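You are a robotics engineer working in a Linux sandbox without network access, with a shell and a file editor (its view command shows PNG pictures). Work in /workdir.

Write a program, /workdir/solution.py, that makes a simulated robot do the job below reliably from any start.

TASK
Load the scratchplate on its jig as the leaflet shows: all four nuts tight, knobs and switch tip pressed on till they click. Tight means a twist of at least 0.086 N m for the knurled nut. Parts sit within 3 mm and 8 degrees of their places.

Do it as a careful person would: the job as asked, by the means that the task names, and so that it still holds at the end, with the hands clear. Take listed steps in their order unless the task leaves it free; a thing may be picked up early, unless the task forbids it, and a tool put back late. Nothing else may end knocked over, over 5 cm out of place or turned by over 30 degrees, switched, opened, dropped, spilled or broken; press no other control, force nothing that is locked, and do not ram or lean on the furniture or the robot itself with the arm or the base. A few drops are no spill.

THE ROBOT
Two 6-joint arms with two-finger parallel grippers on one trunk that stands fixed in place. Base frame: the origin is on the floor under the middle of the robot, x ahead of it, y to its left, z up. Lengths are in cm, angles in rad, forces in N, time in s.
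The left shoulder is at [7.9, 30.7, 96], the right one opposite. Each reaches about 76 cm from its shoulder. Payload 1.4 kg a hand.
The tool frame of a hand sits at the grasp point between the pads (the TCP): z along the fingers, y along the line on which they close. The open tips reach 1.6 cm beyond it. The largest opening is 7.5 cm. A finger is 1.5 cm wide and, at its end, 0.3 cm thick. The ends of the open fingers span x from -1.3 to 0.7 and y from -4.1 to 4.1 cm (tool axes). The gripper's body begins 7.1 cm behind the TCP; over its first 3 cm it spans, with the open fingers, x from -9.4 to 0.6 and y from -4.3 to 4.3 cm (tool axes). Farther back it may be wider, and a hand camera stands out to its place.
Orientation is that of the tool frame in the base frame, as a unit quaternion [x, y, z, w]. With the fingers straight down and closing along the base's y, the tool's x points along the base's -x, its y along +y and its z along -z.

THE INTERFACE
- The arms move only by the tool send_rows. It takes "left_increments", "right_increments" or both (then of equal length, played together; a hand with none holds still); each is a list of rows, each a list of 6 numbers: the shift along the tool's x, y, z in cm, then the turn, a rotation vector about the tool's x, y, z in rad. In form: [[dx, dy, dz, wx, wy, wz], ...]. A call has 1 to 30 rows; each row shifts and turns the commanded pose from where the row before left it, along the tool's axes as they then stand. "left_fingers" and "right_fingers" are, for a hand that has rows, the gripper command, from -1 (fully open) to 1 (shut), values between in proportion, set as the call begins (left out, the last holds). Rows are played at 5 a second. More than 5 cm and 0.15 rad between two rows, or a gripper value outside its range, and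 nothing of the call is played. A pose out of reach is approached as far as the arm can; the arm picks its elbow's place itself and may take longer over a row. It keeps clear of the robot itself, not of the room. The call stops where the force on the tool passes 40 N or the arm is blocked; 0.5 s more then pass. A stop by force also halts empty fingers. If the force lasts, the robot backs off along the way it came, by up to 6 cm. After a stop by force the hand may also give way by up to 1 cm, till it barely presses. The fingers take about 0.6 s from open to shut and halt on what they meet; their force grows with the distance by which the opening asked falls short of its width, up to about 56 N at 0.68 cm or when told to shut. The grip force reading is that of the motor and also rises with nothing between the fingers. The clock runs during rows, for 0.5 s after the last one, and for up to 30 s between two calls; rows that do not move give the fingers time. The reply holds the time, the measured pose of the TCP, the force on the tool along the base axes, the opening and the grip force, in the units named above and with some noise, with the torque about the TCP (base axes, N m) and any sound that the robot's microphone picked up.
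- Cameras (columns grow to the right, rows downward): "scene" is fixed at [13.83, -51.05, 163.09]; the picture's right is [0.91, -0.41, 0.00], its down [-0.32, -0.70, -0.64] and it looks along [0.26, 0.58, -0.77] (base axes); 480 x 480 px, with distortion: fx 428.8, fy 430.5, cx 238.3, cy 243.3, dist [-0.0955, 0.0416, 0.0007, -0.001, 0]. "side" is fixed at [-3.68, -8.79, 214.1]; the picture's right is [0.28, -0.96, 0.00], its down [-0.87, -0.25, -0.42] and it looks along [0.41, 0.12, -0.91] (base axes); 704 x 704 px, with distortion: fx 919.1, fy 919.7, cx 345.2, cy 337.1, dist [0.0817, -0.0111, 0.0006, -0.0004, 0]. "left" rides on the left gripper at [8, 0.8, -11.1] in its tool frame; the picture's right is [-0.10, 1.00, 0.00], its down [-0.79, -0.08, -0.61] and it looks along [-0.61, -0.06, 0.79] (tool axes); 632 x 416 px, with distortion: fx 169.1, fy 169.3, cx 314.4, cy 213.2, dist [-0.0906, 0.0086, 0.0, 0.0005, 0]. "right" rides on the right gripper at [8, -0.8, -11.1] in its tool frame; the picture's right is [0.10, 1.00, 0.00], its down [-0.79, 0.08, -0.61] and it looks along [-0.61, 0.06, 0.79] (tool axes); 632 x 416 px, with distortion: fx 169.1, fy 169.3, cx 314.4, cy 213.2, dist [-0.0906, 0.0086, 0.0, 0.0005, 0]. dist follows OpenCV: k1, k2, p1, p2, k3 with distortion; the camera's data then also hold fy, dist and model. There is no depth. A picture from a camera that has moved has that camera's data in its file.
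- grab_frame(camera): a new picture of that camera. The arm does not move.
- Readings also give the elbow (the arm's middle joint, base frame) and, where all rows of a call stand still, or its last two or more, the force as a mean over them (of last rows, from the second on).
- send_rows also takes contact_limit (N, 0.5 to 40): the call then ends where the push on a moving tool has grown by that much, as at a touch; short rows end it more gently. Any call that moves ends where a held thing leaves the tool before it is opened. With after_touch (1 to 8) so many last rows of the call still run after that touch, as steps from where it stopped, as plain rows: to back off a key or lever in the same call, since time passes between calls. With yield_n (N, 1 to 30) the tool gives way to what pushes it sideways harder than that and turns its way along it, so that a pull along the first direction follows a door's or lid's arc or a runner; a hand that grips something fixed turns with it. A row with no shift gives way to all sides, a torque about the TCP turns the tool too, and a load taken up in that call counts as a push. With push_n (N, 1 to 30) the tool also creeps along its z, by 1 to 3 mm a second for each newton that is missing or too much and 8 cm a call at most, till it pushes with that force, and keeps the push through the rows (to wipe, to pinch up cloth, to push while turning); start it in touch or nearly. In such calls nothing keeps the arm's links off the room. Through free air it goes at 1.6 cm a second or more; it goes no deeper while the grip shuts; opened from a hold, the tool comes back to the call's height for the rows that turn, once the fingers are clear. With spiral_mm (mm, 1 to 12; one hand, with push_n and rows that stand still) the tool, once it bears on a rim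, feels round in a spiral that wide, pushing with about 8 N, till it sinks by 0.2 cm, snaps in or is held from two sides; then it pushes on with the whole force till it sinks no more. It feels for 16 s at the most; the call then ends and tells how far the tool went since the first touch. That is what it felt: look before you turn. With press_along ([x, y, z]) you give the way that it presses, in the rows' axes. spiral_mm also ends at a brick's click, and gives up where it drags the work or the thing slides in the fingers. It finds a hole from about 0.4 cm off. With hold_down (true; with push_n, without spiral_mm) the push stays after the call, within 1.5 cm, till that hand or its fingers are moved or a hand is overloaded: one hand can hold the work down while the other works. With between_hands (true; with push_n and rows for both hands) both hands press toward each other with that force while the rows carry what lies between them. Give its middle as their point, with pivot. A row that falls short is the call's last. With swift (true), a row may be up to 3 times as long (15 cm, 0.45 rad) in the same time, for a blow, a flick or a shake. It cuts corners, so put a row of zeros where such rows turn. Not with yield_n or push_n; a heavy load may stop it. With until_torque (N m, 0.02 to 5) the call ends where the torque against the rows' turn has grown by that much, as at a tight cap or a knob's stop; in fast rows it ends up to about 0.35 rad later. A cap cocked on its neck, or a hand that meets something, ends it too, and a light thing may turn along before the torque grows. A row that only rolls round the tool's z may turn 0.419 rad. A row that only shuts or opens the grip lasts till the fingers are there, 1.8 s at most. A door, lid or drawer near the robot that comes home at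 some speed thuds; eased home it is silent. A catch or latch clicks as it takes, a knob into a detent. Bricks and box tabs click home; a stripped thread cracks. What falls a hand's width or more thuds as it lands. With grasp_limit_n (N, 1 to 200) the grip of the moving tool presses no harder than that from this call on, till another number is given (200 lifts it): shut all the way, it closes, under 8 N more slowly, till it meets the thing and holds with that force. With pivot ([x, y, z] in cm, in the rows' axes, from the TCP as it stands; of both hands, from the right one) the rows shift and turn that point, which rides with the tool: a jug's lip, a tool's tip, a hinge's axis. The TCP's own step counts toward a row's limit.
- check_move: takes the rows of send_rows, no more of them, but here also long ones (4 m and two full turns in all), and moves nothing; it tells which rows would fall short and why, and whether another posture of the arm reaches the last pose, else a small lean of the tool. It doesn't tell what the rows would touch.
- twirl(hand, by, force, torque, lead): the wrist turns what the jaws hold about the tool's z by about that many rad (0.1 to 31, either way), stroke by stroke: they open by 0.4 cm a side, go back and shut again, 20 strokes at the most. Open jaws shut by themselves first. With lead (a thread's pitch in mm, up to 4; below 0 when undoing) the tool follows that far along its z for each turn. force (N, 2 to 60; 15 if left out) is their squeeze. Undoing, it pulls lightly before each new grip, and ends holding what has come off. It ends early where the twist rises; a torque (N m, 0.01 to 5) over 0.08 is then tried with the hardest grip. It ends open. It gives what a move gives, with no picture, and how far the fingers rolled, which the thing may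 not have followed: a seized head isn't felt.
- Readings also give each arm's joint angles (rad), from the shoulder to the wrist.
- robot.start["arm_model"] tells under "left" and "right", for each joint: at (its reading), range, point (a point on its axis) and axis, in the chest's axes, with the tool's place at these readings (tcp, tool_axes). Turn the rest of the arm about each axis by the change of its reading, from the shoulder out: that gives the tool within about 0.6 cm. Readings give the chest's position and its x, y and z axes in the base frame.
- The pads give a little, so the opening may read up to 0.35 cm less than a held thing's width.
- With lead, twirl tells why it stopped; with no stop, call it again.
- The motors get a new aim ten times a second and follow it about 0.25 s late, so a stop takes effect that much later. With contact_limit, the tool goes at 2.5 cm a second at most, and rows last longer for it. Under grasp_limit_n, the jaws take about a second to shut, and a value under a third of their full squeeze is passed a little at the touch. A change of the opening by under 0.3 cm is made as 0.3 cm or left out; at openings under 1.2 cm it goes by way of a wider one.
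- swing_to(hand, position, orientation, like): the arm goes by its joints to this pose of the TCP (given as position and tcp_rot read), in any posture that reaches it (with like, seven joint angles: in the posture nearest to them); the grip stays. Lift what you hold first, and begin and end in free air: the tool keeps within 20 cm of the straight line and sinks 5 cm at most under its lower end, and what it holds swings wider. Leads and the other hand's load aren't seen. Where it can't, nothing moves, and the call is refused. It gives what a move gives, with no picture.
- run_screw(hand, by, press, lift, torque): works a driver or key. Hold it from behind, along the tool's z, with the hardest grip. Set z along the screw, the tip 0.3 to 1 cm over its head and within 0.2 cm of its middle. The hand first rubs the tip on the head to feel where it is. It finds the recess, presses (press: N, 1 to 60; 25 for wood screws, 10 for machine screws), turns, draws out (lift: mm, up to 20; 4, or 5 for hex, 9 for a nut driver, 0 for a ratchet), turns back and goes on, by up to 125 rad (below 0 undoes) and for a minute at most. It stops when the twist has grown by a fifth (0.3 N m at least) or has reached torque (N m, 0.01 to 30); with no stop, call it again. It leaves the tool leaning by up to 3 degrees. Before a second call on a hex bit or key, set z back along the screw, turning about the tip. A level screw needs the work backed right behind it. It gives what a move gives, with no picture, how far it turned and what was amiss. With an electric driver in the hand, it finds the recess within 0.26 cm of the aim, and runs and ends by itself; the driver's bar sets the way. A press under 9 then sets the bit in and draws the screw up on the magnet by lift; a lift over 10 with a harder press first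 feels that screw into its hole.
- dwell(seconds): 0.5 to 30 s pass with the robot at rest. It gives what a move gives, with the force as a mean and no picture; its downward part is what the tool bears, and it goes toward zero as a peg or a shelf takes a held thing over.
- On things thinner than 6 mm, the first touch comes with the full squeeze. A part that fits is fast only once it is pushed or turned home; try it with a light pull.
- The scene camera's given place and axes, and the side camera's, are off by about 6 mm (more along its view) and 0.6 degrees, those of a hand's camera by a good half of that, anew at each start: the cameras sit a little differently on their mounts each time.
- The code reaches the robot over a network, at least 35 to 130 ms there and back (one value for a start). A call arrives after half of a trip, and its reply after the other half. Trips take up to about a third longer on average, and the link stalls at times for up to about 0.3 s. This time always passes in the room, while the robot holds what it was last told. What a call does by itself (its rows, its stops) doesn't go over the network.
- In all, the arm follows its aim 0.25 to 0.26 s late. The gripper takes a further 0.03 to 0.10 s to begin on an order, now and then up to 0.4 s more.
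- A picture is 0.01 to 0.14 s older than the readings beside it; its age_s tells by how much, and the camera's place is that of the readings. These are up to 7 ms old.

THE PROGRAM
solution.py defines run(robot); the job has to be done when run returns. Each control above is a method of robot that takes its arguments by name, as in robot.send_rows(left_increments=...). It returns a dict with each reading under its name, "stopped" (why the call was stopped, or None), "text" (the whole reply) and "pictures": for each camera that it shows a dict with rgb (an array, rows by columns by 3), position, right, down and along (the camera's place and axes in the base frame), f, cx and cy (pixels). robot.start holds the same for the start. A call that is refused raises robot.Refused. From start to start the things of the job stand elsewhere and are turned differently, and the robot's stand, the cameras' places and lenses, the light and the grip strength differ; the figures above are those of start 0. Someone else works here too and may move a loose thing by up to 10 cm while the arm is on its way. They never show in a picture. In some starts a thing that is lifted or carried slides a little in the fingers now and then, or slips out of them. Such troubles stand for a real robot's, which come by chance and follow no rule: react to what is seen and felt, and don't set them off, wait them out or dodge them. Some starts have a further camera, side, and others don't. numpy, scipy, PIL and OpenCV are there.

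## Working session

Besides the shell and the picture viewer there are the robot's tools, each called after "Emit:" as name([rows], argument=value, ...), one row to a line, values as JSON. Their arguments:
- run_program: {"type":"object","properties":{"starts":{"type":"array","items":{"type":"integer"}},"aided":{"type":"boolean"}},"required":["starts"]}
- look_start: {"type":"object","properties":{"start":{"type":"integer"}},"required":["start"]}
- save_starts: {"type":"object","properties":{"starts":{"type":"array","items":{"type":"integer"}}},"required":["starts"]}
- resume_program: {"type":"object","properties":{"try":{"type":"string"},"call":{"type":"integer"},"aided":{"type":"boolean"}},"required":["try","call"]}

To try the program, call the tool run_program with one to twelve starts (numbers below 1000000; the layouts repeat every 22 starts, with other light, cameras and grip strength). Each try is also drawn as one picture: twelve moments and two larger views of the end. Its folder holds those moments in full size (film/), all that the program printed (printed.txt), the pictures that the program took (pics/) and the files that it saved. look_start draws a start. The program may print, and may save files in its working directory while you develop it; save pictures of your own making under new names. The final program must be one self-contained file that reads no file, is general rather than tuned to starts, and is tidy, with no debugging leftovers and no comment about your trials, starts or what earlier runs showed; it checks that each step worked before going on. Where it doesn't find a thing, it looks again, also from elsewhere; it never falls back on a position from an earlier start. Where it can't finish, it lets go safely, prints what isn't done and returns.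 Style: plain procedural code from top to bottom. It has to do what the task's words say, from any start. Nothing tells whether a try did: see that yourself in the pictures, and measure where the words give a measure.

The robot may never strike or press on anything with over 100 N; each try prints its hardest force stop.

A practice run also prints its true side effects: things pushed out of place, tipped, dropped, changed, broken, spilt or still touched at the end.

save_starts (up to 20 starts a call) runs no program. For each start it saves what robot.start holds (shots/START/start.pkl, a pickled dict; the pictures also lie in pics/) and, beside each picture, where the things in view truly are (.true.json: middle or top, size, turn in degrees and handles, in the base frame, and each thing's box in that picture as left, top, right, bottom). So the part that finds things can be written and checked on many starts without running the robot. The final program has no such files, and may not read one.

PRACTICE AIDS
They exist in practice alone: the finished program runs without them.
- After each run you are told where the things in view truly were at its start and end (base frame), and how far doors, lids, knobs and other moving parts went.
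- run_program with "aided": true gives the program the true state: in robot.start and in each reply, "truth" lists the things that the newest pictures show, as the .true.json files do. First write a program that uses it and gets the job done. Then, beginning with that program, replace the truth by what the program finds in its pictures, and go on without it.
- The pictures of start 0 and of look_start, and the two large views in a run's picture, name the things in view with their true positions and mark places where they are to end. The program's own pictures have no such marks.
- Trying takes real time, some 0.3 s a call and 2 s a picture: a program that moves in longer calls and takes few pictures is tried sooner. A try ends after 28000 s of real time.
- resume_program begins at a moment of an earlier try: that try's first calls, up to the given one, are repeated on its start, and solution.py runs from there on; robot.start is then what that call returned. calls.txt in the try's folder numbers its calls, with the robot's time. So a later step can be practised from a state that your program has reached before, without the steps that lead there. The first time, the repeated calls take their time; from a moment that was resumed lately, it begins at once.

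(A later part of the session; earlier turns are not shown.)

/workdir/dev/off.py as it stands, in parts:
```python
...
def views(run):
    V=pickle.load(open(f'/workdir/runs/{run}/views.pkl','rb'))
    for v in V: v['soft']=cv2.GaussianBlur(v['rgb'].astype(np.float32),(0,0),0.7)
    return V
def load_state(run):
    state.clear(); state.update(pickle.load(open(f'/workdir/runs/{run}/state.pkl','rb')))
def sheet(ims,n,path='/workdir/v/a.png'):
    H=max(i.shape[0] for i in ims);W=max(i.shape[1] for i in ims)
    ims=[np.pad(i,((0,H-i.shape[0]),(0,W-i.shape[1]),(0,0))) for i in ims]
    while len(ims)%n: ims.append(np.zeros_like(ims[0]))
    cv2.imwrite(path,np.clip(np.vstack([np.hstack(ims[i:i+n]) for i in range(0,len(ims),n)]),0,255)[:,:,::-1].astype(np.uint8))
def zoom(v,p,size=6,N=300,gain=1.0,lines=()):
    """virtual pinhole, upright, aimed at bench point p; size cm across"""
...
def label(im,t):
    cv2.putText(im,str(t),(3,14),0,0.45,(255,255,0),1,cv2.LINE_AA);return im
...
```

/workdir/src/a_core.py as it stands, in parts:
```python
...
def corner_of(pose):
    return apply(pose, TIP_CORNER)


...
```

Emit:
resume_program(try="011_start35", call=381, aided=true)

```text
start 35: the program ran to its end; ended at 1439 s after 296 calls; force stops 0; side effects: none; picture: runs/018_start35/film.png
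truly, at the start (base frame, cm): single-coil pickup middle [52.6, 36.7, 75.0], turned 174.0 degrees; pickup cap middle [43.4, 37.0, 74.9], turned -143.0 degrees; single-coil pickup middle [50.4, 12.3, 75.0], turned -89.0 degrees; pickup cap middle [49.8, 28.4, 74.9], turned 91.0 degrees; single-coil pickup middle [47.5, 22.1, 75.0], turned 60.0 degrees; pickup cap middle [41.9, 11.0, 74.9], turned -24.0 degrees; toggle switch middle [50.3, 3.9, 76.5], turned 32.0 degrees; potentiometer middle [40.0, 2.9, 75.8], turned 4.0 degrees; potentiometer middle [51.5, -8.7, 75.8], turned 7.0 degrees; output jack middle [54.1, -20.0, 75.5], turned -134.0 degrees; tortoiseshell scratchplate middle [66.6, -7.7, 75.3], turned -88.0 degrees; knurled nut middle [44.1, 3.6, 75.5], turned -90.0 degrees; knurled nut middle [44.1, -0.2, 75.5], turned -90.0 degrees; knurled nut middle [44.1, -4.0, 75.5], turned -90.0 degrees; knurled nut middle [44.1, -7.8, 75.5], turned -90.0 degrees; dome knob middle [39.7, -9.5, 74.9], turned -79.0 degrees
truly, at the end (base frame, cm): single-coil pickup middle [67.2, 24.9, 77.2], turned 90.0 degrees; pickup cap middle [67.2, 19.3, 77.4], turned 90.0 degrees; single-coil pickup middle [67.3, 30.5, 77.2], turned -90.0 degrees; pickup cap middle [67.3, 30.5, 77.4], turned 90.0 degrees; single-coil pickup middle [67.2, 19.3, 77.2], turned 90.0 degrees; pickup cap middle [67.2, 24.9, 77.4], turned 90.0 degrees; toggle switch middle [60.0, 27.8, 77.5], turned 90.0 degrees; potentiometer middle [59.6, 23.0, 77.9], turned -90.0 degrees; potentiometer middle [59.6, 18.2, 78.0], turned -92.0 degrees; output jack middle [61.1, 13.5, 76.9], turned -90.0 degrees; tortoiseshell scratchplate middle [64.8, 23.1, 77.7], turned -91.0 degrees; knurled nut middle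 [44.1, 3.6, 75.5], turned -90.0 degrees; knurled nut middle [60.0, 18.2, 78.1], turned -148.0 degrees; knurled nut middle [44.1, -4.0, 75.5], turned -90.0 degrees; knurled nut middle [44.1, -7.8, 75.5], turned -90.0 degrees; dome knob middle [60.0, 18.2, 79.4], turned -80.0 degrees
```

```bash
cd /workdir; cut -c1-260 runs/018_start35/out.txt | grep -v "^\[.*TEXT send_rows played" | head -220
```

```text
[381 692s] plan nut left True -0.2
[384 703s] pick nut left [ 0.   0.4 -0. ] fit 0.44 0.698 [-0.096  0.026  0.     0.     0.    -0.   ] (71, 78)
[386 707s]   lag [-0.04  -0.014 -0.087 -0.007  0.002  0.005] width 1.5 1.52 28.7
[387 707s]   held 0.445 [ 0.078 -0.011  0.063 -0.005 -0.002  0.004] (83, 93)
[387 707s] first arc 20 [ 0.005  0.398 -0.007]
[389 713s]   slid? 0.37 0.423 [-0.3   0.    0.3   0.    0.15  0.  ]
[392 717s]   align [-0.099  0.054 -0.196  0.007  0.003  0.001] (99, 99)
[395 721s]   align [ 0.09   0.128 -0.1    0.004 -0.002  0.005] (99, 99)
[398 725s]   align [ 0.135 -0.095  0.119 -0.004 -0.002  0.002] (99, 99)
[400 728s]   first [ 0.014 -0.092  0.912  0.002  0.003 -0.001] (99, 99) ('T', [-4.8, -4.8], -47.0, 1, [5.1, 5.6])
[402 731s]   down [-0.038 -0.025  0.     0.002  0.002 -0.003] (100, 100) ('T', [-4.9, -4.8], -47.0, 1, [4.3, 4.8])
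[408 742s] rests ([-0.1, -0.0], -155.0, 0, [78.3, 78.7])
[408 742s] arc 16 [0.56 0.35 0.  ] [0.76 0.8  0.83 0.85 0.87 0.89 0.9  0.9  0.9  0.9  0.89 0.88 0.86 0.83 0.8  0.76]
[415 761s]   stroke 10 0.12 1.47 11.1 [-0.122  0.    -0.033] [0.02, -0.09, 0.07] -1.501 None
[417 772s]   stroke 10 0.12 1.54 11.7 [-0.202  0.03  -0.073] [0.07, 0.06, 0.02] -1.489 None
[420 777s] two strokes ([-0.1, -0.0], 41.0, 0, [78.3, 78.7])
[425 789s] spin (0.55, 0.5, 0.3) ([-0.1, -0.0], 43.0, 0, [78.3, 78.7]) [ 0.005  0.006 -0.049] 1.92
[427 796s] spin (0.55, 0.5, 0.3) ([-0.1, -0.0], 44.0, 0, [78.3, 78.7]) [-0.093 -0.112 -0.001] 1.92
[429 802s] spin (0.55, 0.7, 0.3) ([-0.1, -0.0], 43.0, 0, [78.3, 78.7]) [-0.163 -0.053 -0.008] 1.92
[431 809s] spin (0.55, 0.7, 0.3) ([-0.1, -0.0], 43.0, 0, [78.3, 78.7]) [-0.062 -0.079 -0.   ] 1.92
[434 817s] spin (0.8, 0.5, 0.3) ([-0.1, -0.0], 43.0, 0, [78.3, 78.7]) [-0.112 -0.025  0.007] 1.92
[437 826s] spin (0.8, 0.5, 0.3) ([-0.1, -0.0], 36.0, 0, [78.3, 78.7]) [-0.097  0.013  0.001] 1.92
[439 832s] spin (0.55, 0.5, 0.0) ([-0.1, -0.0], 33.0, 0, [78.3, 78.7]) [-0.116 -0.004  0.003] 1.92
[441 839s] spin (0.55, 0.5, 0.8) ([-0.1, -0.0], 35.0, 0, [78.2, 78.7]) [-0.148 -0.001  0.01 ] 1.92
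[443 849s]   stroke 15 0.08 1.47 13.6 [-0.345  0.111  0.031] [0.05, -0.09, 0.12] -1.497 None
[445 860s]   stroke 15 0.08 1.5 14.2 [-0.255  0.171  0.001] [0.02, -0.1, 0.12] -1.496 None
[447 872s]   stroke 15 0.08 1.54 15.7 [-0.155  0.011 -0.109] [0.07, 0.01, 0.09] -1.492 None
[450 877s] ([-0.1, -0.1], 146.0, 0, [78.2, 78.6])
[451 884s]   stroke 15 0.08 1.5 9.3 [-0.08  -0.069  0.038] [0.08, -0.05, 0.08] -1.484 None
[453 897s]   stroke 15 0.08 1.47 13.1 [-0.31   0.131 -0.012] [-0.01, -0.09, 0.07] -1.492 None
[455 910s]   stroke 15 0.08 1.5 14.4 [-0.19  -0.019 -0.012] [0.08, 0.05, 0.03] -1.487 None
[458 915s] ([-0.1, -0.1], -102.0, 0, [78.1, 78.6])
[459 924s]   stroke 15 0.08 1.5 14.2 [-0.13  -0.279  0.032] [0.11, -0.06, 0.09] -1.477 None
[461 936s]   stroke 15 0.08 1.47 13.9 [-0.41   0.171 -0.088] [0.03, -0.12, 0.08] -1.494 None
[463 949s]   stroke 15 0.08 1.5 12.3 [-0.21  -0.069  0.002] [0.05, -0.09, 0.09] -1.491 None
[466 954s] ([-0.1, -0.0], 8.0, 0, [78.1, 78.5])
[467 963s]   stroke 15 0.08 1.5 14.0 [-0.32   0.093 -0.08 ] [0.01, 0.04, 0.03] -1.495 None
[469 975s]   stroke 15 0.08 1.47 14.1 [-0.19   0.043 -0.01 ] [0.0, 0.0, 0.08] -1.49 None
[471 987s]   stroke 15 0.08 1.47 12.9 [-0.2    0.003 -0.03 ] [0.02, 0.01, 0.07] -1.493 None
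[474 992s] ([-0.1, -0.1], 125.0, 0, [78.0, 78.5])
[475 1000s]   stroke 15 0.08 1.5 14.3 [-0.134 -0.051  0.017] [0.02, 0.0, 0.1] -1.495 None
[477 1013s]   stroke 15 0.08 1.5 14.4 [-0.144 -0.311  0.067] [0.17, -0.07, 0.11] -1.474 None
[479 1025s]   stroke 15 0.08 1.47 14.2 [-0.424  0.239 -0.013] [-0.01, -0.03, 0.11] -1.497 None
[482 1030s] ([-0.1, -0.1], -126.0, 0, [78.0, 78.4])
[483 1038s]   stroke 15 0.08 1.5 15.1 [-0.079 -0.072  0.015] [0.04, -0.05, 0.08] -1.489 None
[485 1051s]   stroke 15 0.08 1.5 15.0 [-0.059 -0.072  0.035] [0.04, -0.07, 0.09] -1.485 None
[487 1064s]   stroke 15 0.08 1.44 16.2 [-0.189  0.128  0.045] [0.05, -0.02, 0.12] -1.483 None
[490 1070s] ([-0.1, -0.1], -17.0, 0, [77.9, 78.4])
[491 1078s]   stroke 15 0.08 1.47 13.6 [-0.192 -0.075  0.034] [0.07, -0.06, 0.05] -1.486 None
[493 1091s]   stroke 15 0.08 1.5 13.5 [-0.152 -0.195  0.084] [0.07, -0.04, 0.08] -1.481 None
[495 1102s]   stroke 15 0.08 1.25 11.9 [-0.502  0.295 -0.116] [0.06, -0.04, 0.09] -1.501 None
[498 1108s] ([0.0, -0.0], 111.0, 0, [77.9, 78.3])
[499 1108s]   TEXT send_rows stopped in row 16 (left hand): the torque grew by the amount asked; the commanded pose is now the measured one
[499 1114s]   stroke 15 0.08 1.47 14.5 [-0. -0.  0.] [0.04, 0.07, -0.08] -0.761 stopped in row 16 (left hand): the torque grew by the amount asked; the commanded pose is now the measured one
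[502 1118s] ([-0.1, -0.0], 65.0, 0, [77.9, 78.3])
[503 1118s]   TEXT send_rows stopped in row 15 (left hand): the held thing left the tool; the commanded pose is now the measured one
[503 1124s]   stroke 15 0.08 0.0 12.6 [-0. -0.  0.] [0.0, -0.05, 0.01] -0.962 stopped in row 15 (left hand): the held thing left the tool; the commanded pose is now the measured one
[506 1128s] ([-0.1, -0.0], 17.0, 0, [77.8, 78.3])
[507 1136s]   stroke 20 0.1 1.47 18.0 [ 0.061 -0.293 -0.002] [0.04, 0.08, 0.18] -1.479 None
[510 1141s] ([-0.1, -0.0], -52.0, 0, [77.8, 78.3])
[511 1141s]   TEXT send_rows stopped in row 13 (left hand): the torque grew by the amount asked; the commanded pose is now the measured one
[511 1147s]   stroke 25 0.12 1.44 20.5 [-0. -0.  0.] [0.0, 0.1, -0.08] -0.637 stopped in row 13 (left hand): the torque grew by the amount asked; the commanded pose is now the measured one
[514 1151s] ([-0.1, -0.1], -74.0, 0, [77.8, 78.3])
[515 1151s]   TEXT send_rows stopped in row 17 (left hand): the held thing left the tool; the commanded pose is now the measured one
[515 1157s]   stroke 30 0.15 0.1 0.1 [-0. -0.  0.] [0.0, -0.06, 0.0] -1.037 stopped in row 17 (left hand): the held thing left the tool; the commanded pose is now the measured one
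[518 1161s] ([0.0, -0.0], -95.0, 0, [77.8, 78.3])
[519 1161s]   TEXT send_rows stopped in row 11 (left hand): the torque grew by the amount asked; the commanded pose is now the measured one
[519 1165s]   stroke 40 0.2 1.44 36.4 [-0. -0.  0.] [0.1, 0.07, 0.0] -0.442 stopped in row 11 (left hand): the torque grew by the amount asked; the commanded pose is now the measured one
[522 1169s] ([-0.1, -0.1], -100.0, 0, [77.8, 78.3])
[523 1169s]   TEXT send_rows stopped in row 10 (left hand): the held thing left the tool; the commanded pose is now the measured one
[523 1172s]   stroke 50 0.3 0.0 0.0 [-0. -0.  0.] [0.02, -0.07, 0.03] -0.349 stopped in row 10 (left hand): the held thing left the tool; the commanded pose is now the measured one
[526 1175s] ([-0.1, -0.1], -99.0, 0, [77.8, 78.3])
[527 1183s]   stroke 56 0.5 1.44 59.5 [-0.011 -0.038 -0.038] [0.0, 0.12, 0.45] -1.454 None
[530 1188s] ([-0.1, -0.0], -148.0, 0, [77.8, 78.3])
[531 1189s] CK
[531 1189s] plan knob left True -0.2
[534 1198s] pick knob left [-0.262  0.4   -0.   ] fit 0.587 0.791 [ 0.023  0.036 -0.     0.     0.     0.   ] (78, 90)
[536 1202s]   lag [ 0.054 -0.038 -0.03  -0.001  0.004 -0.003] width 1.76 1.9 41.1
[537 1202s]   held 0.491 [-0.127 -0.01   0.094 -0.002  0.003 -0.003] (74, 87)
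[541 1210s]   slid? 0.431 0.44 [ 0.675  0.    -0.525  0.    -0.     0.   ]
[544 1214s]   align [-0.054  0.012 -0.044  0.002  0.003 -0.002] (76, 76)
[546 1217s]   first [ 0.074 -0.08   1.133 -0.001 -0.005  0.   ] (72, 74) ('T', [-5.0, -4.9], -79.0, 0, [5.8, 7.6])
[548 1222s]     rub 0.07 0.287 [ 0.056 -0.02  -0.016]
[549 1226s]     rub 0.14 0.272 [ 0.146 -0.019  0.022]
[550 1226s]   rubbed [-0.02  -0.004  1.136  0.001  0.008 -0.002] (75, 76) ('T', [-5.1, -4.8], -80.0, 0, [5.8, 7.6])
[552 1227s]   slid? 0.372 0.385 [ 0.3   -0.    -0.375 -0.    -0.3   -0.   ]
[555 1231s]   align [-0.02   0.117 -0.054  0.005  0.004  0.003] (76, 76)
[557 1233s]   align [ 0.037 -0.034  0.099  0.    -0.002 -0.001] (77, 77)
[559 1236s]   first [ 0.006 -0.021  1.134 -0.001 -0.005 -0.003] (74, 75) ('T', [-5.0, -4.8], -80.0, 0, [5.8, 7.6])
[561 1240s]     rub 0.08 0.248 [0.104 0.068 0.024]
[562 1244s]     rub 0.15 0.259 [ 0.104 -0.031 -0.007]
[563 1247s]     rub 0.22 0.255 [ 0.134 -0.031  0.005]
[564 1251s]     rub 0.15 -0.017 [ 0.034 -0.011  0.27 ]
[565 1251s]   rubbed [-0.034 -0.047  0.793  0.001  0.004 -0.002] (72, 74) ('T', [-5.0, -4.8], -80.0, 0, [5.4, 7.3])
[567 1254s]   down [ 0.029 -0.045 -0.002 -0.002 -0.001 -0.003] (71, 72) ('T', [-4.9, -4.8], -80.0, 1, [4.6, 6.5])
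[567 1254s] lower True
[568 1256s] press 0.4 [0.014 0.071 0.06 ] [-0.016 -0.074 -0.06 ] [-1.2, 0.0, 3.4] 0.129
[569 1258s] press 0.8 [0.004 0.041 0.17 ] [-0.002 -0.04  -0.171] [4.8, -0.9, 8.2] 0.13
[570 1259s] press 1.2 [0.034 0.041 0.22 ] [-0.032 -0.04  -0.22 ] [-3.5, 0.9, 7.3] 0.129
[571 1261s] press 1.6 [ 0.024 -0.009  0.3  ] [-0.025  0.01  -0.298] [2.7, -0.9, 12.1] 0.129
[572 1261s]   TEXT send_rows heard: snap
[572 1263s] press 2.0 [ 0.044 -0.019  0.46 ] [-0.049  0.015 -0.457] [2.3, -0.9, 13.7] 0.129
[578 1269s] CK
[581 1276s] tipview 1.064 [-2.356  0.3    0.   ] (0, 19) (array([-10.552, -19.497,   0.42 ]), array([0.332, 0.943, 0.   ]), (1.1506521701812744, np.float64(1.0)))
[586 1288s] tipview 4.206 [0.262 0.9   0.   ] (105, 119) (array([-10.55 , -19.466,   0.42 ]), array([0.336, 0.942, 0.   ]), (0.4190761148929596, np.float64(-1.0)))
[586 1288s] plan tip right False -1.65
[589 1293s] pick tip right [1.064 0.7   0.   ] fit 0.5 0.5 [ 0.    -0.207  0.233 -0.159  0.     0.   ] (52, 65)
[591 1298s]   lag [ 0.082 -0.088 -0.03  -0.002  0.005  0.005] width 0.8 0.84 43.0
[592 1298s]   tip held [ 0.    -0.749  0.323 -1.112  0.     0.   ]
[594 1302s]   slid? 0.403 0.465 [-0.9   -0.     0.225  0.     0.15  -0.   ]
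[598 1310s] plan tip left True -0.5
[603 1323s] pick tip left [-2.094 -0.7    0.   ] fit 0.5 0.5 [ 0.    -0.396 -0.066 -0.081  0.     0.   ] (98, 98)
[604 1325s]   lag [-0.079  0.056 -0.394  0.003 -0.005 -0.006] width 0.0 0.84 0.2
[606 1327s] plan tip left True -0.5
[608 1329s] pick tip left [-2.013 -0.7    0.   ] fit 0.0 0.0 [ 0.  0.  0.  0.  0. -0.] (98, 98)
[614 1339s] plan tip left True -1.317
[617 1346s] pick tip left [ 0.957 -0.4   -0.   ] fit 0.5 0.5 [-0.    -0.015  0.062 -0.074  0.     0.   ] (62, 62)
[619 1350s]   lag [ 0.074  0.191 -0.174 -0.004 -0.006 -0.   ] width 0.83 0.84 41.3
[620 1350s]   tip held [ 0.    -0.093  0.254  0.021  0.    -0.   ]
[623 1358s]   slid? 0.413 0.459 [ 1.5    0.     0.375  0.    -0.3   -0.   ]
[625 1360s]   align [ 0.034 -0.041  0.035  0.001 -0.    -0.002] (65, 155)
[627 1362s]   first [ 0.167  0.037  0.631 -0.001 -0.011 -0.   ] (70, 163) None
[629 1367s]     rub 0.07 0.163 [ 0.026 -0.091  0.105]
[630 1371s]     rub 0.14 0.184 [-0.105 -0.131 -0.021]
[631 1371s]   rubbed [ 0.245  0.131  0.674  0.002 -0.     0.001] (79, 162) None
[633 1372s]   slid? 0.418 0.465 [ 1.5   -0.     0.375  0.    -0.3   -0.   ]
[636 1376s]   align [ 0.035  0.127  0.036 -0.    -0.001 -0.   ] (70, 163)
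[638 1378s]   align [ 0.016  0.032  0.027  0.002 -0.002  0.   ] (70, 162)
[640 1381s]   first [ 0.227  0.017  0.645 -0.001 -0.016 -0.001] (81, 163) None
[642 1385s]     rub 0.08 0.074 [ 0.046 -0.061  0.195]
[643 1389s]     rub 0.15 -0.105 [0.154 0.029 0.18 ]
[644 1389s]   rubbed [-0.004 -0.002  0.382  0.     0.002 -0.002] (75, 162) None
[646 1392s]   down [ 0.162  0.077  0.302  0.003 -0.012  0.004] (73, 162) None
[649 1394s]   slid? 0.399 0.444 [ 0.9 -0.   0.3 -0.  -0.3  0. ]
[651 1397s]   align [ 0.01  -0.031  0.012  0.002  0.003 -0.002] (64, 143)
[653 1400s]   first [ 0.302  0.028  0.621  0.001 -0.012 -0.001] (76, 163) None
[655 1404s]     rub 0.1 0.202 [-0.017  0.001  0.067]
[656 1408s]     rub 0.2 0.053 [0.073 0.101 0.149]
[657 1411s]     rub 0.3 -0.12 [0.092 0.161 0.171]
[658 1411s]   rubbed [-0.003  0.002  0.369  0.001  0.001  0.001] (67, 161) None
[660 1414s]   down [ 0.118 -0.057  0.294  0.003 -0.009 -0.   ] (65, 161) None
[660 1414s] lower True
[661 1416s] press 0.4 [-0.033  0.04  -0.28 ] [ 0.052 -0.036  0.285] [-10.9, 0.2, 9.1] 0.245
[662 1418s] press 0.8 [-0.043  0.02  -0.25 ] [ 0.063 -0.021  0.254] [-12.0, -1.5, 10.4] 0.245
[663 1419s] press 1.2 [-0.023  0.06  -0.22 ] [ 0.052 -0.055  0.227] [-12.6, -0.3, 9.8] 0.246
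[664 1421s] press 1.6 [ 0.027  0.06  -0.14 ] [ 0.009 -0.056  0.149] [-14.3, 0.2, 12.6] 0.246
[665 1423s] press 2.0 [-0.013  0.09  -0.11 ] [ 0.037 -0.085  0.116] [-15.9, -0.8, 14.2] 0.245
[666 1425s] press 2.4 [ 0.797 -0.1    1.28 ] [-0.87   0.118 -1.289] [-3.1, 0.5, 3.7] 0.232
[667 1426s] press 2.8 [ 0.767 -0.04   1.31 ] [-0.837  0.055 -1.32 ] [-1.4, 0.0, 4.1] 0.233
[668 1428s] press 3.2 [ 0.767 -0.05   1.39 ] [-0.833  0.065 -1.399] [-7.7, -0.9, 8.4] 0.233
[669 1430s] press 3.6 [ 0.797 -0.01   1.43 ] [-0.862  0.022 -1.439] [-6.0, 0.3, 9.2] 0.233
[670 1432s] press 4.0 [ 0.847 -0.02   1.42 ] [-0.903  0.032 -1.427] [-1.1, -0.5, 5.7] 0.233
[671 1433s] press 4.4 [ 0.827 -0.05   1.47 ] [-0.892  0.065 -1.479] [-6.4, 0.3, 9.7] 0.232
[677 1439s] real 1481.633
```

View /workdir/runs/018_start35/film.png

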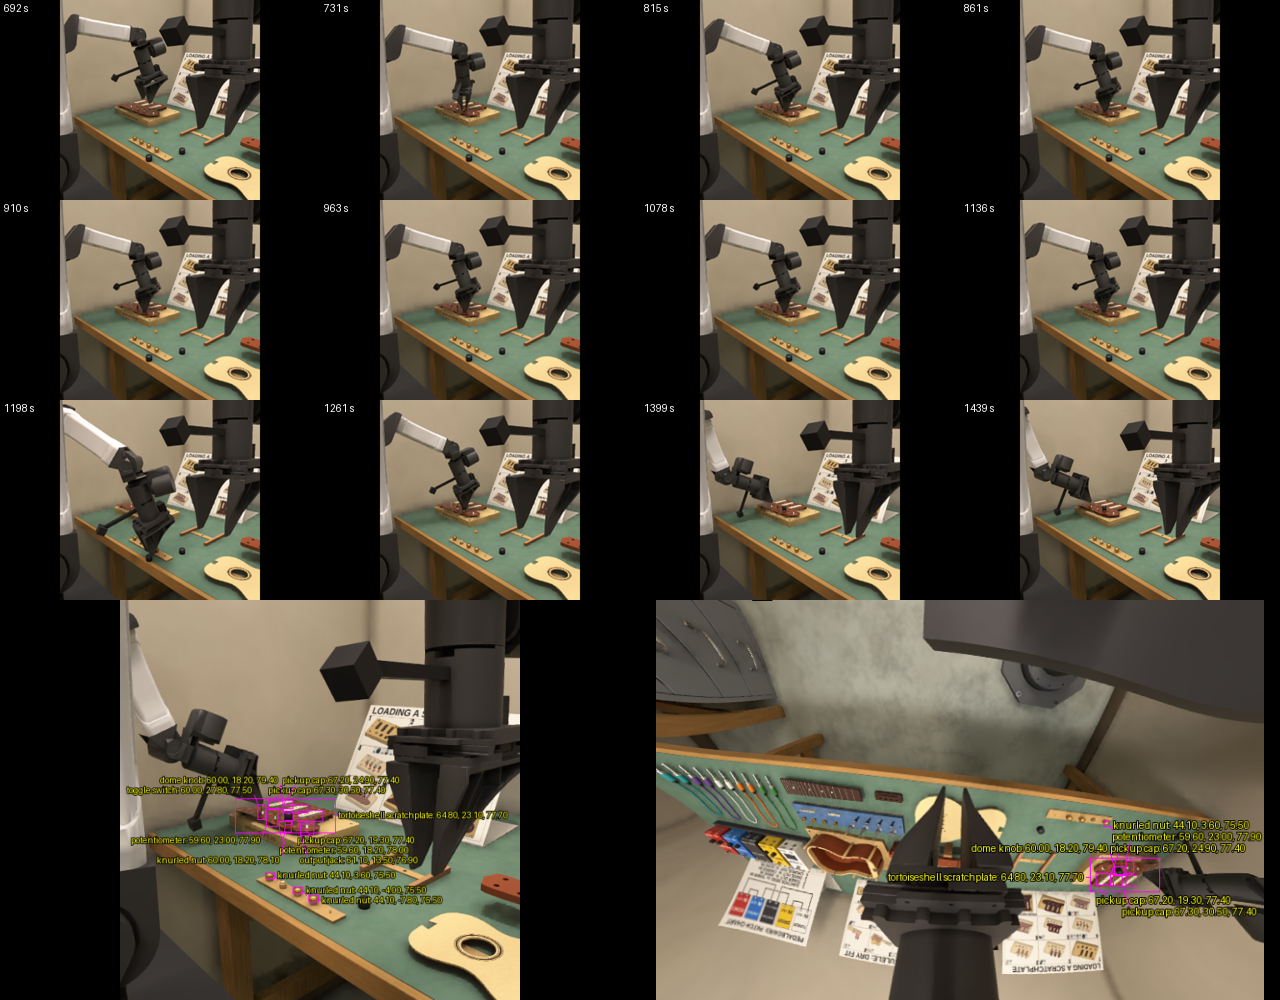

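```bash
cd /workdir && cat > dev/t19.py <<'EOF'
exec(open('dev/off.py').read())
load_state('018_start35');V=views('018_start35')
ims=[]
for v in V:
    if 578<v['call']<=622:
        p=(-10.4,-19,0.4) if v['call']<593 else corner_of(v['tool'])*[1,1,0]+[0,0,0.4]
        ims.append(label(zoom(v,p,7,250,1.4),v['call']))
    elif v['call']>622: ims.append(label(zoom(v,(-4.8,4.8,5.6),5,250,1.4),v['call']))
sheet(ims,6)
EOF
python3 dev/t19.py
```

```text
(no output)
```

View /workdir/v/a.png

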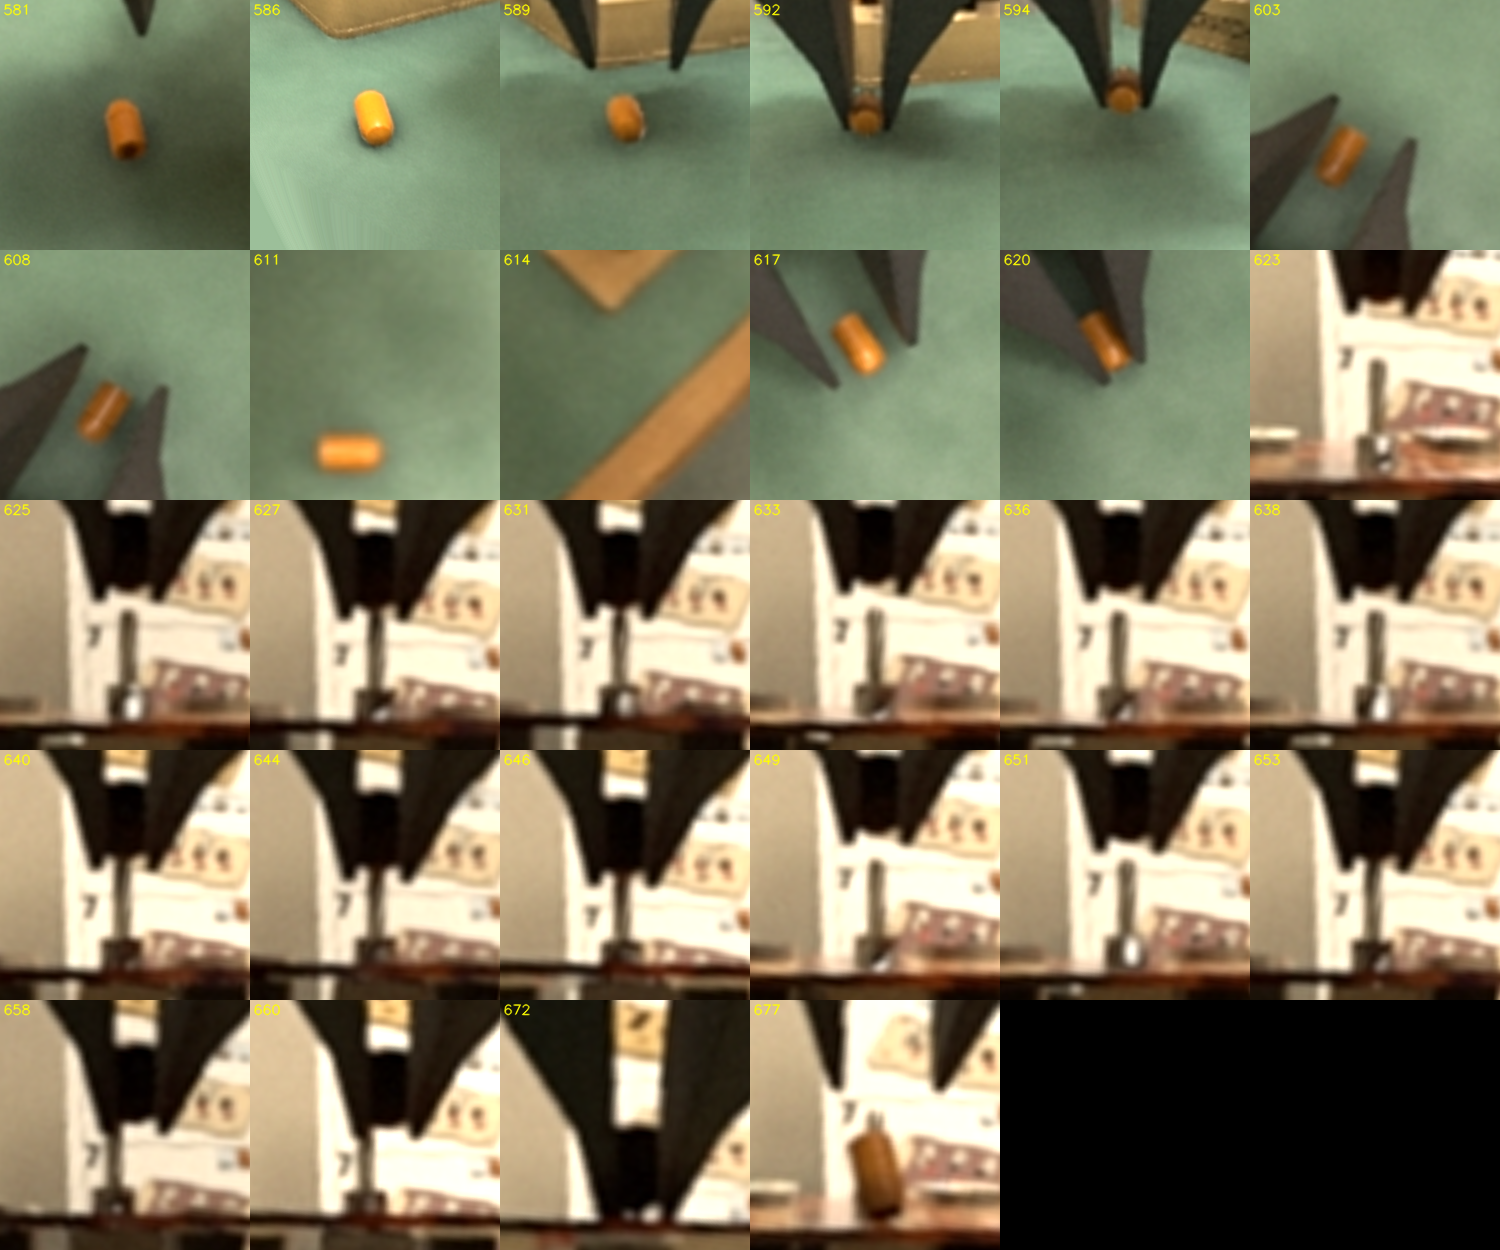

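```bash
cd /workdir && sed -n '/def fit_plate/,$p' dev/src_ctx3/f_job.py | head -90; for r in runs/011_*; do echo == $r; grep -A40 "CONTROLS" $r/out.txt | cut -c1-200 | grep -v "^ \[" | head -24; grep -i "left the tool\|thud\|Trouble" $r/out.txt | cut -c1-200; done
```

```text
def fit_plate(views, pose):
    """The plate's pose in all six ways, and how well its edges fit."""
    others = solids(state["parts"], of_kind("plate")[0])
    for spans in ((5, 4, 3), (2, 1.5, 1.5)):
        pose, fit = fit_pose(views, SHAPES["plate"], pose, np.array([0.3, 0.3, 0.4, 0.05, 0.05, 0.03]), others, None, spans)
    return pose, fit


def lay_plate(hand, target):
    """Lower the plate over the shafts till the fingertips reach the caps, and let it down from there."""
    plate = state[hand]["held"]
    state["ground"] = np.maximum(state["ground"], np.float32(REST_HEIGHTS["plate"]) * state["stand"])
    travel(hand, raised(target, 2.0) @ inv(plate["grip"]))
    for height in (1.7, 1.7, 0.15, 0.15, 0.15):
        view = look(hand)
        plate["pose"], fit = fit_plate([view], plate["pose"])
        plate["grip"] = inv(view["tool"]) @ plate["pose"]
        note("  plate", fit, to_six(inv(target) @ plate["pose"]), view["agree"], tr(plate))
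        settle(hand, raised(target, height) @ inv(plate["grip"]), step=0.4, within=0.05)
    work_down(hand, raised(target, -0.2) @ inv(plate["grip"]), 6)
    view = look(hand, steady=False)
    note("  down", to_six(inv(target) @ fit_plate([view], plate["pose"])[0]), reading(hand, "ft_force"), tr(plate))
    let_go(hand)
    plate["pose"] = shift(0, 0, POST_TOP)
    views = look_round(hand, [(-8, 6), (-8, -8)], 9)
    note("  laid", *fit_plate(views, plate["pose"]), tr(plate))
    return True
== runs/011_start27
    raise Trouble("the %s could not be put in its place" % part["kind"])
<run_path>.Trouble: the jack could not be put in its place
== runs/011_start3
[311 560s] CONTROLS
[311 560s] plan plate left True -0.6
[314 566s] pick plate left [ 0.002  0.9   -0.   ] fit 0.636 0.379 [-0.06   0.318  0.     0.    -0.     0.006] (43, 67)
[316 571s]   lag [ 0.006  0.031  0.018 -0.002 -0.001  0.001] width 3.57 3.68 30.2
[317 571s]   held 0.683 [-0.018 -0.001 -0.156  0.006 -0.005  0.004] (37, 68)
[321 581s]   plate 0.709 [ 0.075 -0.16   2.125 -0.002 -0.003 -0.004] (117, 126) ('T', [0.1, 0.1], -90.0, 0, [6.6, 6.9])
[325 588s]   plate 0.71 [ 0.008  0.088  1.712 -0.001 -0.001  0.   ] (108, 118) ('T', [0.0, 0.3], -90.0, 0, [6.2, 6.5])
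[329 594s]   plate 0.707 [ 0.019 -0.049  1.62  -0.     0.002  0.002] (101, 117) ('T', [0.0, 0.2], -90.0, 0, [6.1, 6.4])
[331 598s]   plate 0.637 [-0.008 -0.051  0.203 -0.004 -0.001 -0.004] (58, 64) ('T', [0.0, 0.2], -90.0, 0, [4.6, 5.0])
[335 604s]   plate 0.626 [ 0.003  0.012  0.2   -0.005 -0.003 -0.004] (59, 65) ('T', [0.0, 0.3], -90.0, 0, [4.6, 5.0])
[338 609s]   down [ 0.251  0.123  0.172  0.002 -0.014  0.001] [2.4, -0.7, 0.5] ('T', [0.3, 0.4], -90.0, 1, [4.5, 5.0])
[347 620s]   laid [[ 1.     0.002 -0.002  0.143]
[347 620s] END
[347 620s] real 964.498
== runs/011_start30
[288 540s] CONTROLS
[288 540s] plan plate left True -0.36
[292 549s] pick plate left [-0.125  0.6   -0.   ] fit 0.737 0.694 [-0.021  0.122  0.     0.    -0.    -0.004] (53, 59)
[294 553s]   lag [ 0.034  0.024 -0.014  0.001  0.004 -0.   ] width 3.54 3.68 26.3
[295 553s]   held 0.754 [-0.023  0.005 -0.003  0.002  0.002 -0.001] (47, 56)
[298 561s]   plate 0.627 [-0.045 -0.015  2.03  -0.001 -0.006  0.007] (72, 72) ('T', [0.0, 0.2], -90.0, 0, [6.5, 6.8])
[302 568s]   plate 0.63 [-0.043 -0.035  1.769  0.004 -0.002  0.002] (69, 70) ('T', [0.0, 0.2], -90.0, 0, [6.2, 6.6])
[306 575s]   plate 0.603 [ 0.084  0.163  1.728  0.001 -0.    -0.001] (70, 71) ('T', [0.1, 0.4], -90.0, 0, [6.1, 6.5])
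[310 582s]   plate 0.131 [ 0.738 -0.144  0.442  0.013 -0.057 -0.006] (75, 76) ('T', [0.5, 0.3], -90.0, 11, [3.4, 6.8])
[314 589s]   plate 0.125 [ 0.907 -0.071  0.433  0.012 -0.074 -0.003] (77, 78) ('T', [0.5, 0.4], -90.0, 11, [3.4, 6.8])
[319 599s]   down [ 1.29   0.004  0.342 -0.019 -0.064 -0.025] [-3.6, 0.0, 13.3] ('T', [0.7, 0.4], -89.0, 11, [3.3, 6.8])
[328 610s]   laid [[ 1.     0.001 -0.016 -0.068]
[328 610s] END
[328 610s] real 961.058
== runs/011_start32
[297 562s] CONTROLS
[297 562s] plan plate left True -0.472
[301 571s] pick plate left [ 0.   0.7 -0. ] fit 0.688 0.571 [-0.087  0.218  0.     0.    -0.    -0.004] (61, 68)
[303 575s]   lag [ 0.08  -0.006  0.027 -0.004 -0.002 -0.   ] width 3.58 3.68 27.5
[304 575s]   held 0.668 [-0.105 -0.01  -0.008 -0.006 -0.001  0.002] (61, 68)
[307 583s]   plate 0.671 [ 0.046 -0.019  2.1   -0.004 -0.001 -0.   ] (63, 63) ('T', [0.1, 0.2], -90.0, 0, [6.5, 6.9])
[311 590s]   plate 0.668 [ 0.063  0.036  1.826 -0.    -0.003  0.001] (61, 62) ('T', [0.1, 0.3], -90.0, 0, [6.2, 6.5])
[315 597s]   plate 0.654 [-0.014  0.006  1.582 -0.001  0.    -0.   ] (63, 63) ('T', [0.0, 0.3], -90.0, 0, [6.0, 6.3])
[319 604s]   plate 0.607 [ 0.065  0.007  0.146  0.003 -0.001  0.001] (62, 63) ('T', [0.1, 0.3], -90.0, 0, [4.6, 4.9])
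[323 611s]   plate 0.639 [-0.083 -0.04   0.208  0.     0.003 -0.003] (60, 63) ('T', [-0.1, 0.2], -90.0, 0, [4.6, 5.0])
[328 621s]   down [ 0.271 -0.053  0.104 -0.001 -0.015 -0.003] [-1.4, -0.2, 1.6] ('T', [0.3, 0.2], -90.0, 1, [4.5, 4.9])
[337 632s]   laid [[ 1.    -0.005 -0.006 -0.183]
[337 632s] END
[337 632s] real 937.702
== runs/011_start35
[323 586s] CONTROLS
[323 586s] plan plate right False -2.456
[328 599s] pick plate right [ 0.037  0.8   -0.   ] fit 0.615 0.477 [ 0.098 -0.237 -0.    -0.    -0.     0.007] (60, 74)
[330 603s]   lag [ 0.036 -0.034  0.076  0.004 -0.002  0.002] width 3.55 3.68 27.3
[331 603s]   held 0.761 [ 0.017  0.001 -0.355  0.009 -0.007  0.004] (50, 74)
[335 610s]   slid? 0.643 0.643 [ 0.  0.  0. -0. -0. -0.]
[339 618s] plan plate left True -1.453
[344 632s] pick plate left [-0.15  0.9   0.  ] fit 0.613 0.335 [-0.022  0.448  0.    -0.    -0.     0.006] (39, 63)
[346 636s]   lag [-0.054  0.649 -0.237 -0.021  0.004  0.007] width 3.55 3.68 28.6
[347 636s]   held 0.709 [ 0.154 -0.014  0.19  -0.002  0.004  0.015] (41, 63)
[351 646s]   plate 0.655 [-0.107 -0.148  2.088  0.002  0.002 -0.004] (133, 144) ('T', [-0.1, 0.1], -90.0, 0, [6.5, 6.9])
[355 652s]   plate 0.666 [-0.044  0.043  1.678  0.001  0.004 -0.001] (116, 129) ('T', [0.0, 0.3], -90.0, 1, [6.1, 6.5])
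[359 659s]   plate 0.692 [ 0.014 -0.025  1.643  0.003 -0.    -0.001] (119, 130) ('T', [0.0, 0.2], -90.0, 0, [6.0, 6.5])
[363 666s]   plate 0.619 [ 0.066  0.014  0.152  0.    -0.003 -0.002] (61, 63) ('T', [0.0, 0.2], -90.0, 0, [4.6, 4.9])
[367 673s]   plate 0.601 [-0.045  0.028  0.25   0.003  0.    -0.001] (59, 70) ('T', [-0.1, 0.3], -90.0, 0, [4.6, 5.1])
[372 682s]   down [ 0.087 -0.074  0.004 -0.001 -0.002  0.003] [-1.0, 0.0, -0.1] ('T', [0.0, 0.2], -89.0, 0, [4.4, 4.8])
[381 692s]   laid [[ 1.     0.007 -0.003 -0.115]
[381 692s] END
[381 692s] real 1042.455
== runs/011_start36
[339 620s] CONTROLS
[339 620s] plan plate left True -0.56
[343 629s] pick plate left [-0.03  0.85 -0.  ] fit 0.638 0.366 [-0.011 -0.009  0.    -0.    -0.    -0.004] (52, 65)
[345 633s]   lag [-0.029 -0.042  0.128  0.004 -0.003 -0.001] width 3.56 3.68 27.4
[346 633s]   held 0.736 [-0.029  0.    -0.193  0.004 -0.004  0.001] (42, 64)
[350 643s]   plate 0.443 [ 0.457  0.124  2.106 -0.008 -0.043  0.003] (109, 118) ('T', [0.0, 0.4], -89.0, 3, [6.0, 7.3])
[354 650s]   plate 0.427 [ 0.103 -0.005  1.856 -0.    -0.006  0.002] (96, 107) ('T', [-0.3, 0.2], -89.0, 1, [6.2, 6.6])
[358 657s]   plate 0.411 [-0.063 -0.085  1.682 -0.003  0.003 -0.007] (77, 101) ('T', [-0.5, 0.1], -90.0, 0, [6.1, 6.4])
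[362 664s]   plate 0.165 [-0.037 -0.105  0.696 -0.01   0.024  0.009] (66, 67) ('T', [0.0, 0.1], -89.0, 12, [3.4, 7.1])
[366 671s]   plate 0.234 [-0.18  -0.201  0.757 -0.004 -0.019 -0.024] (63, 66) ('T', [0.2, 0.2], -90.0, 12, [3.4, 7.2])
[371 680s]   down [-0.059 -0.045  0.571  0.006 -0.002  0.003] [-1.6, -0.3, 6.1] ('T', [0.7, 0.3], -88.0, 10, [3.2, 6.9])
[380 692s]   laid [[ 1.     0.006 -0.028 -0.09 ]
[380 692s] END
[380 692s] real 1077.811
```

```bash
cd /workdir && for r in runs/011_*; do echo == $r; grep -A4 " laid" $r/out.txt | cut -c1-200 | tail -3 | head -2;  done; grep -il "left the tool" runs/*/out.txt; grep -h -B3 -A6 "left the tool" runs/0{08,09,10,11}*/out.txt | cut -c1-220 | head -60; grep -h "slid?" runs/011*/out.txt | awk '$5>$4+0.1' | cut -c1-200
```

```text
== runs/011_start27
== runs/011_start3
 [ 0.002 -0.019  1.     4.008]
 [ 0.     0.     0.     1.   ]] 0.339 ('T', [0.2, 0.4], -89.0, 1, [4.2, 4.8])
== runs/011_start30
 [ 0.016  0.003  1.     4.135]
 [ 0.     0.     0.     1.   ]] 0.296 ('T', [0.7, 0.7], -95.0, 11, [3.1, 7.0])
== runs/011_start32
 [ 0.006  0.006  1.     4.073]
 [ 0.     0.     0.     1.   ]] 0.366 ('T', [0.2, 0.2], -90.0, 5, [3.5, 5.2])
== runs/011_start35
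 [ 0.003 -0.003  1.     3.681]
 [ 0.     0.     0.     1.   ]] 0.604 ('T', [-0.1, 0.2], -90.0, 0, [3.6, 3.8])
== runs/011_start36
 [ 0.028 -0.02   0.999  3.694]
 [ 0.     0.     0.     1.   ]] 0.236 ('T', [0.4, 0.3], -89.0, 10, [3.4, 6.5])
runs/010_start26/out.txt
runs/014_start35/out.txt
runs/015_start35/out.txt
runs/017_start35/out.txt
runs/018_start35/out.txt
[66 102s] pick pickup left [-0.005  0.7   -0.   ] fit 0.692 0.483 [0.081 0.008 0.    0.    0.    0.001] (218, 245)
[68 106s]   lag [ 0.024  0.005 -0.052  0.001 -0.001 -0.002] width 1.38 1.39 30.5
[69 106s]   held 0.617 [-0.021  0.005  0.096 -0.001  0.     0.   ] (136, 184)
[70 106s]   TEXT send_rows stopped in row 9 (left hand): the held thing left the tool; the commanded pose is now the measured one
[70 109s] left arm stopped: stopped in row 9 (left hand): the held thing left the tool; the commanded pose is now the measured one
[70 109s] TROUBLE the arm was stopped on its way
[70 109s] real 148.219
[329 601s]   slid? 0.478 0.589 [-0.3    0.     0.525  0.    -0.15   0.   ]
[388 721s]   slid? 0.193 0.31 [-0.3    0.     0.675 -0.     0.    -0.   ]
[239 434s]   slid? 0.251 0.402 [-0.375  0.    -0.    -0.     0.3    0.   ]
[141 266s]   slid? 0.182 0.436 [-1.5   0.   -0.45  0.   -0.15  0.  ]
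[143 271s]   slid? 0.431 0.62 [ 1.05  -0.    -0.075  0.     0.15  -0.   ]
```

```bash
cd /workdir && tail -42 runs/011_start27/out.txt | cut -c1-220; cat runs/011_start27/printed.txt | tail -3
```

```text
[470 883s]   pressed 0.1 [-3.555  0.492  1.695  0.021  0.143  0.004] [-3.0, 1.6, 18.0] (166, 185) ('T', [-1.2, -10.0], -90.0, 9, [3.3, 6.7])
[475 892s]   slid? 0.486 0.502 [-0.3    0.     0.225  0.    -0.     0.   ]
[479 900s] plan jack left True -0.44
[483 906s] pick jack left [ 0.005  0.7   -0.   ] fit 0.267 0.034 [-0.19  -0.428  0.    -0.    -0.     0.013] (134, 140)
[489 912s] plan jack left True -1.64
[491 916s] pick jack left [-0.2  0.7  0. ] fit 0.298 0.412 [-0.054 -0.053 -0.    -0.     0.     0.108] (112, 120)
[493 921s]   lag [-0.    -0.028  0.06   0.001 -0.002 -0.002] width 0.0 0.91 26.7
[495 923s] plan jack left True -1.64
[497 926s] pick jack left [-0.092  0.7    0.   ] fit 0.223 0.375 [ 0.074 -0.027  0.    -0.     0.    -0.062] (126, 134)
[503 931s] plan jack left True -1.64
[507 940s] pick jack left [-0.167  0.7    0.   ] fit 0.265 0.394 [ 0.003 -0.072 -0.    -0.     0.     0.07 ] (122, 130)
[509 944s]   lag [-0.092  0.125 -0.226 -0.001  0.001  0.001] width 0.0 0.91 33.1
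[511 946s] plan jack left True -1.64
[513 949s] pick jack left [-0.097  0.7    0.   ] fit 0.248 0.421 [ 0.025 -0.015  0.     0.     0.    -0.017] (123, 133)
[515 953s]   lag [ 0.015  0.074 -0.069 -0.001  0.    -0.001] width 0.0 0.91 29.6
[517 956s] plan jack left True -1.64
[521 962s] pick jack left [-0.115  0.7    0.   ] fit 0.253 0.396 [ 0.002 -0.034 -0.    -0.     0.     0.015] (126, 135)
[523 966s]   lag [-0.087 -0.086 -0.034  0.002 -0.002 -0.   ] width 0.0 0.91 32.1
[525 969s] plan jack left True -1.64
[529 975s] pick jack left [-0.1  0.7  0. ] fit 0.263 0.417 [-0.007  0.035  0.    -0.     0.     0.001] (128, 136)
[531 980s]   lag [-0.207  0.054 -0.152 -0.002  0.006  0.   ] width 0.0 0.91 32.2
[533 982s] plan jack left True -1.64
[535 984s] pick jack left [-0.099  0.7    0.   ] fit 0.244 0.409 [ 0.044  0.001  0.     0.     0.    -0.061] (126, 135)
[537 989s]   lag [-0.116  0.024 -0.134 -0.002  0.004 -0.002] width 0.0 0.91 32.6
[539 991s] plan jack left True -1.64
[542 996s] pick jack left [-0.16  0.7   0.  ] fit 0.281 0.446 [-0.063 -0.013 -0.    -0.     0.     0.062] (120, 130)
[544 1000s]   lag [-0.046 -0.084 -0.054 -0.003 -0.004  0.002] width 0.0 0.91 11.5
[546 1002s] Traceback (most recent call last):
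  File "solution.py", line 1779, in run
    try: main(_Spy(robot))
         ~~~~^^^^^^^^^^^^^
  File "solution.py", line 1792, in main
    load('pickup',SLOTS);load('cap',SLOTS);load('pot',STUDS[1:3]);load('jack',STUDS[3:]);load('switch',STUDS[:1])
                                                                  ~~~~^^^^^^^^^^^^^^^^^^
  File "solution.py", line 1706, in load
    bring(easiest_part(kind, target), target, insert)
    ~~~~~^^^^^^^^^^^^^^^^^^^^^^^^^^^^^^^^^^^^^^^^^^^^
  File "solution.py", line 1665, in bring
    raise Trouble("the %s could not be put in its place" % part["kind"])
<run_path>.Trouble: the jack could not be put in its place

[546 1002s] real 1389.15
    raise Trouble("the %s could not be put in its place" % part["kind"])
<run_path>.Trouble: the jack could not be put in its place
```

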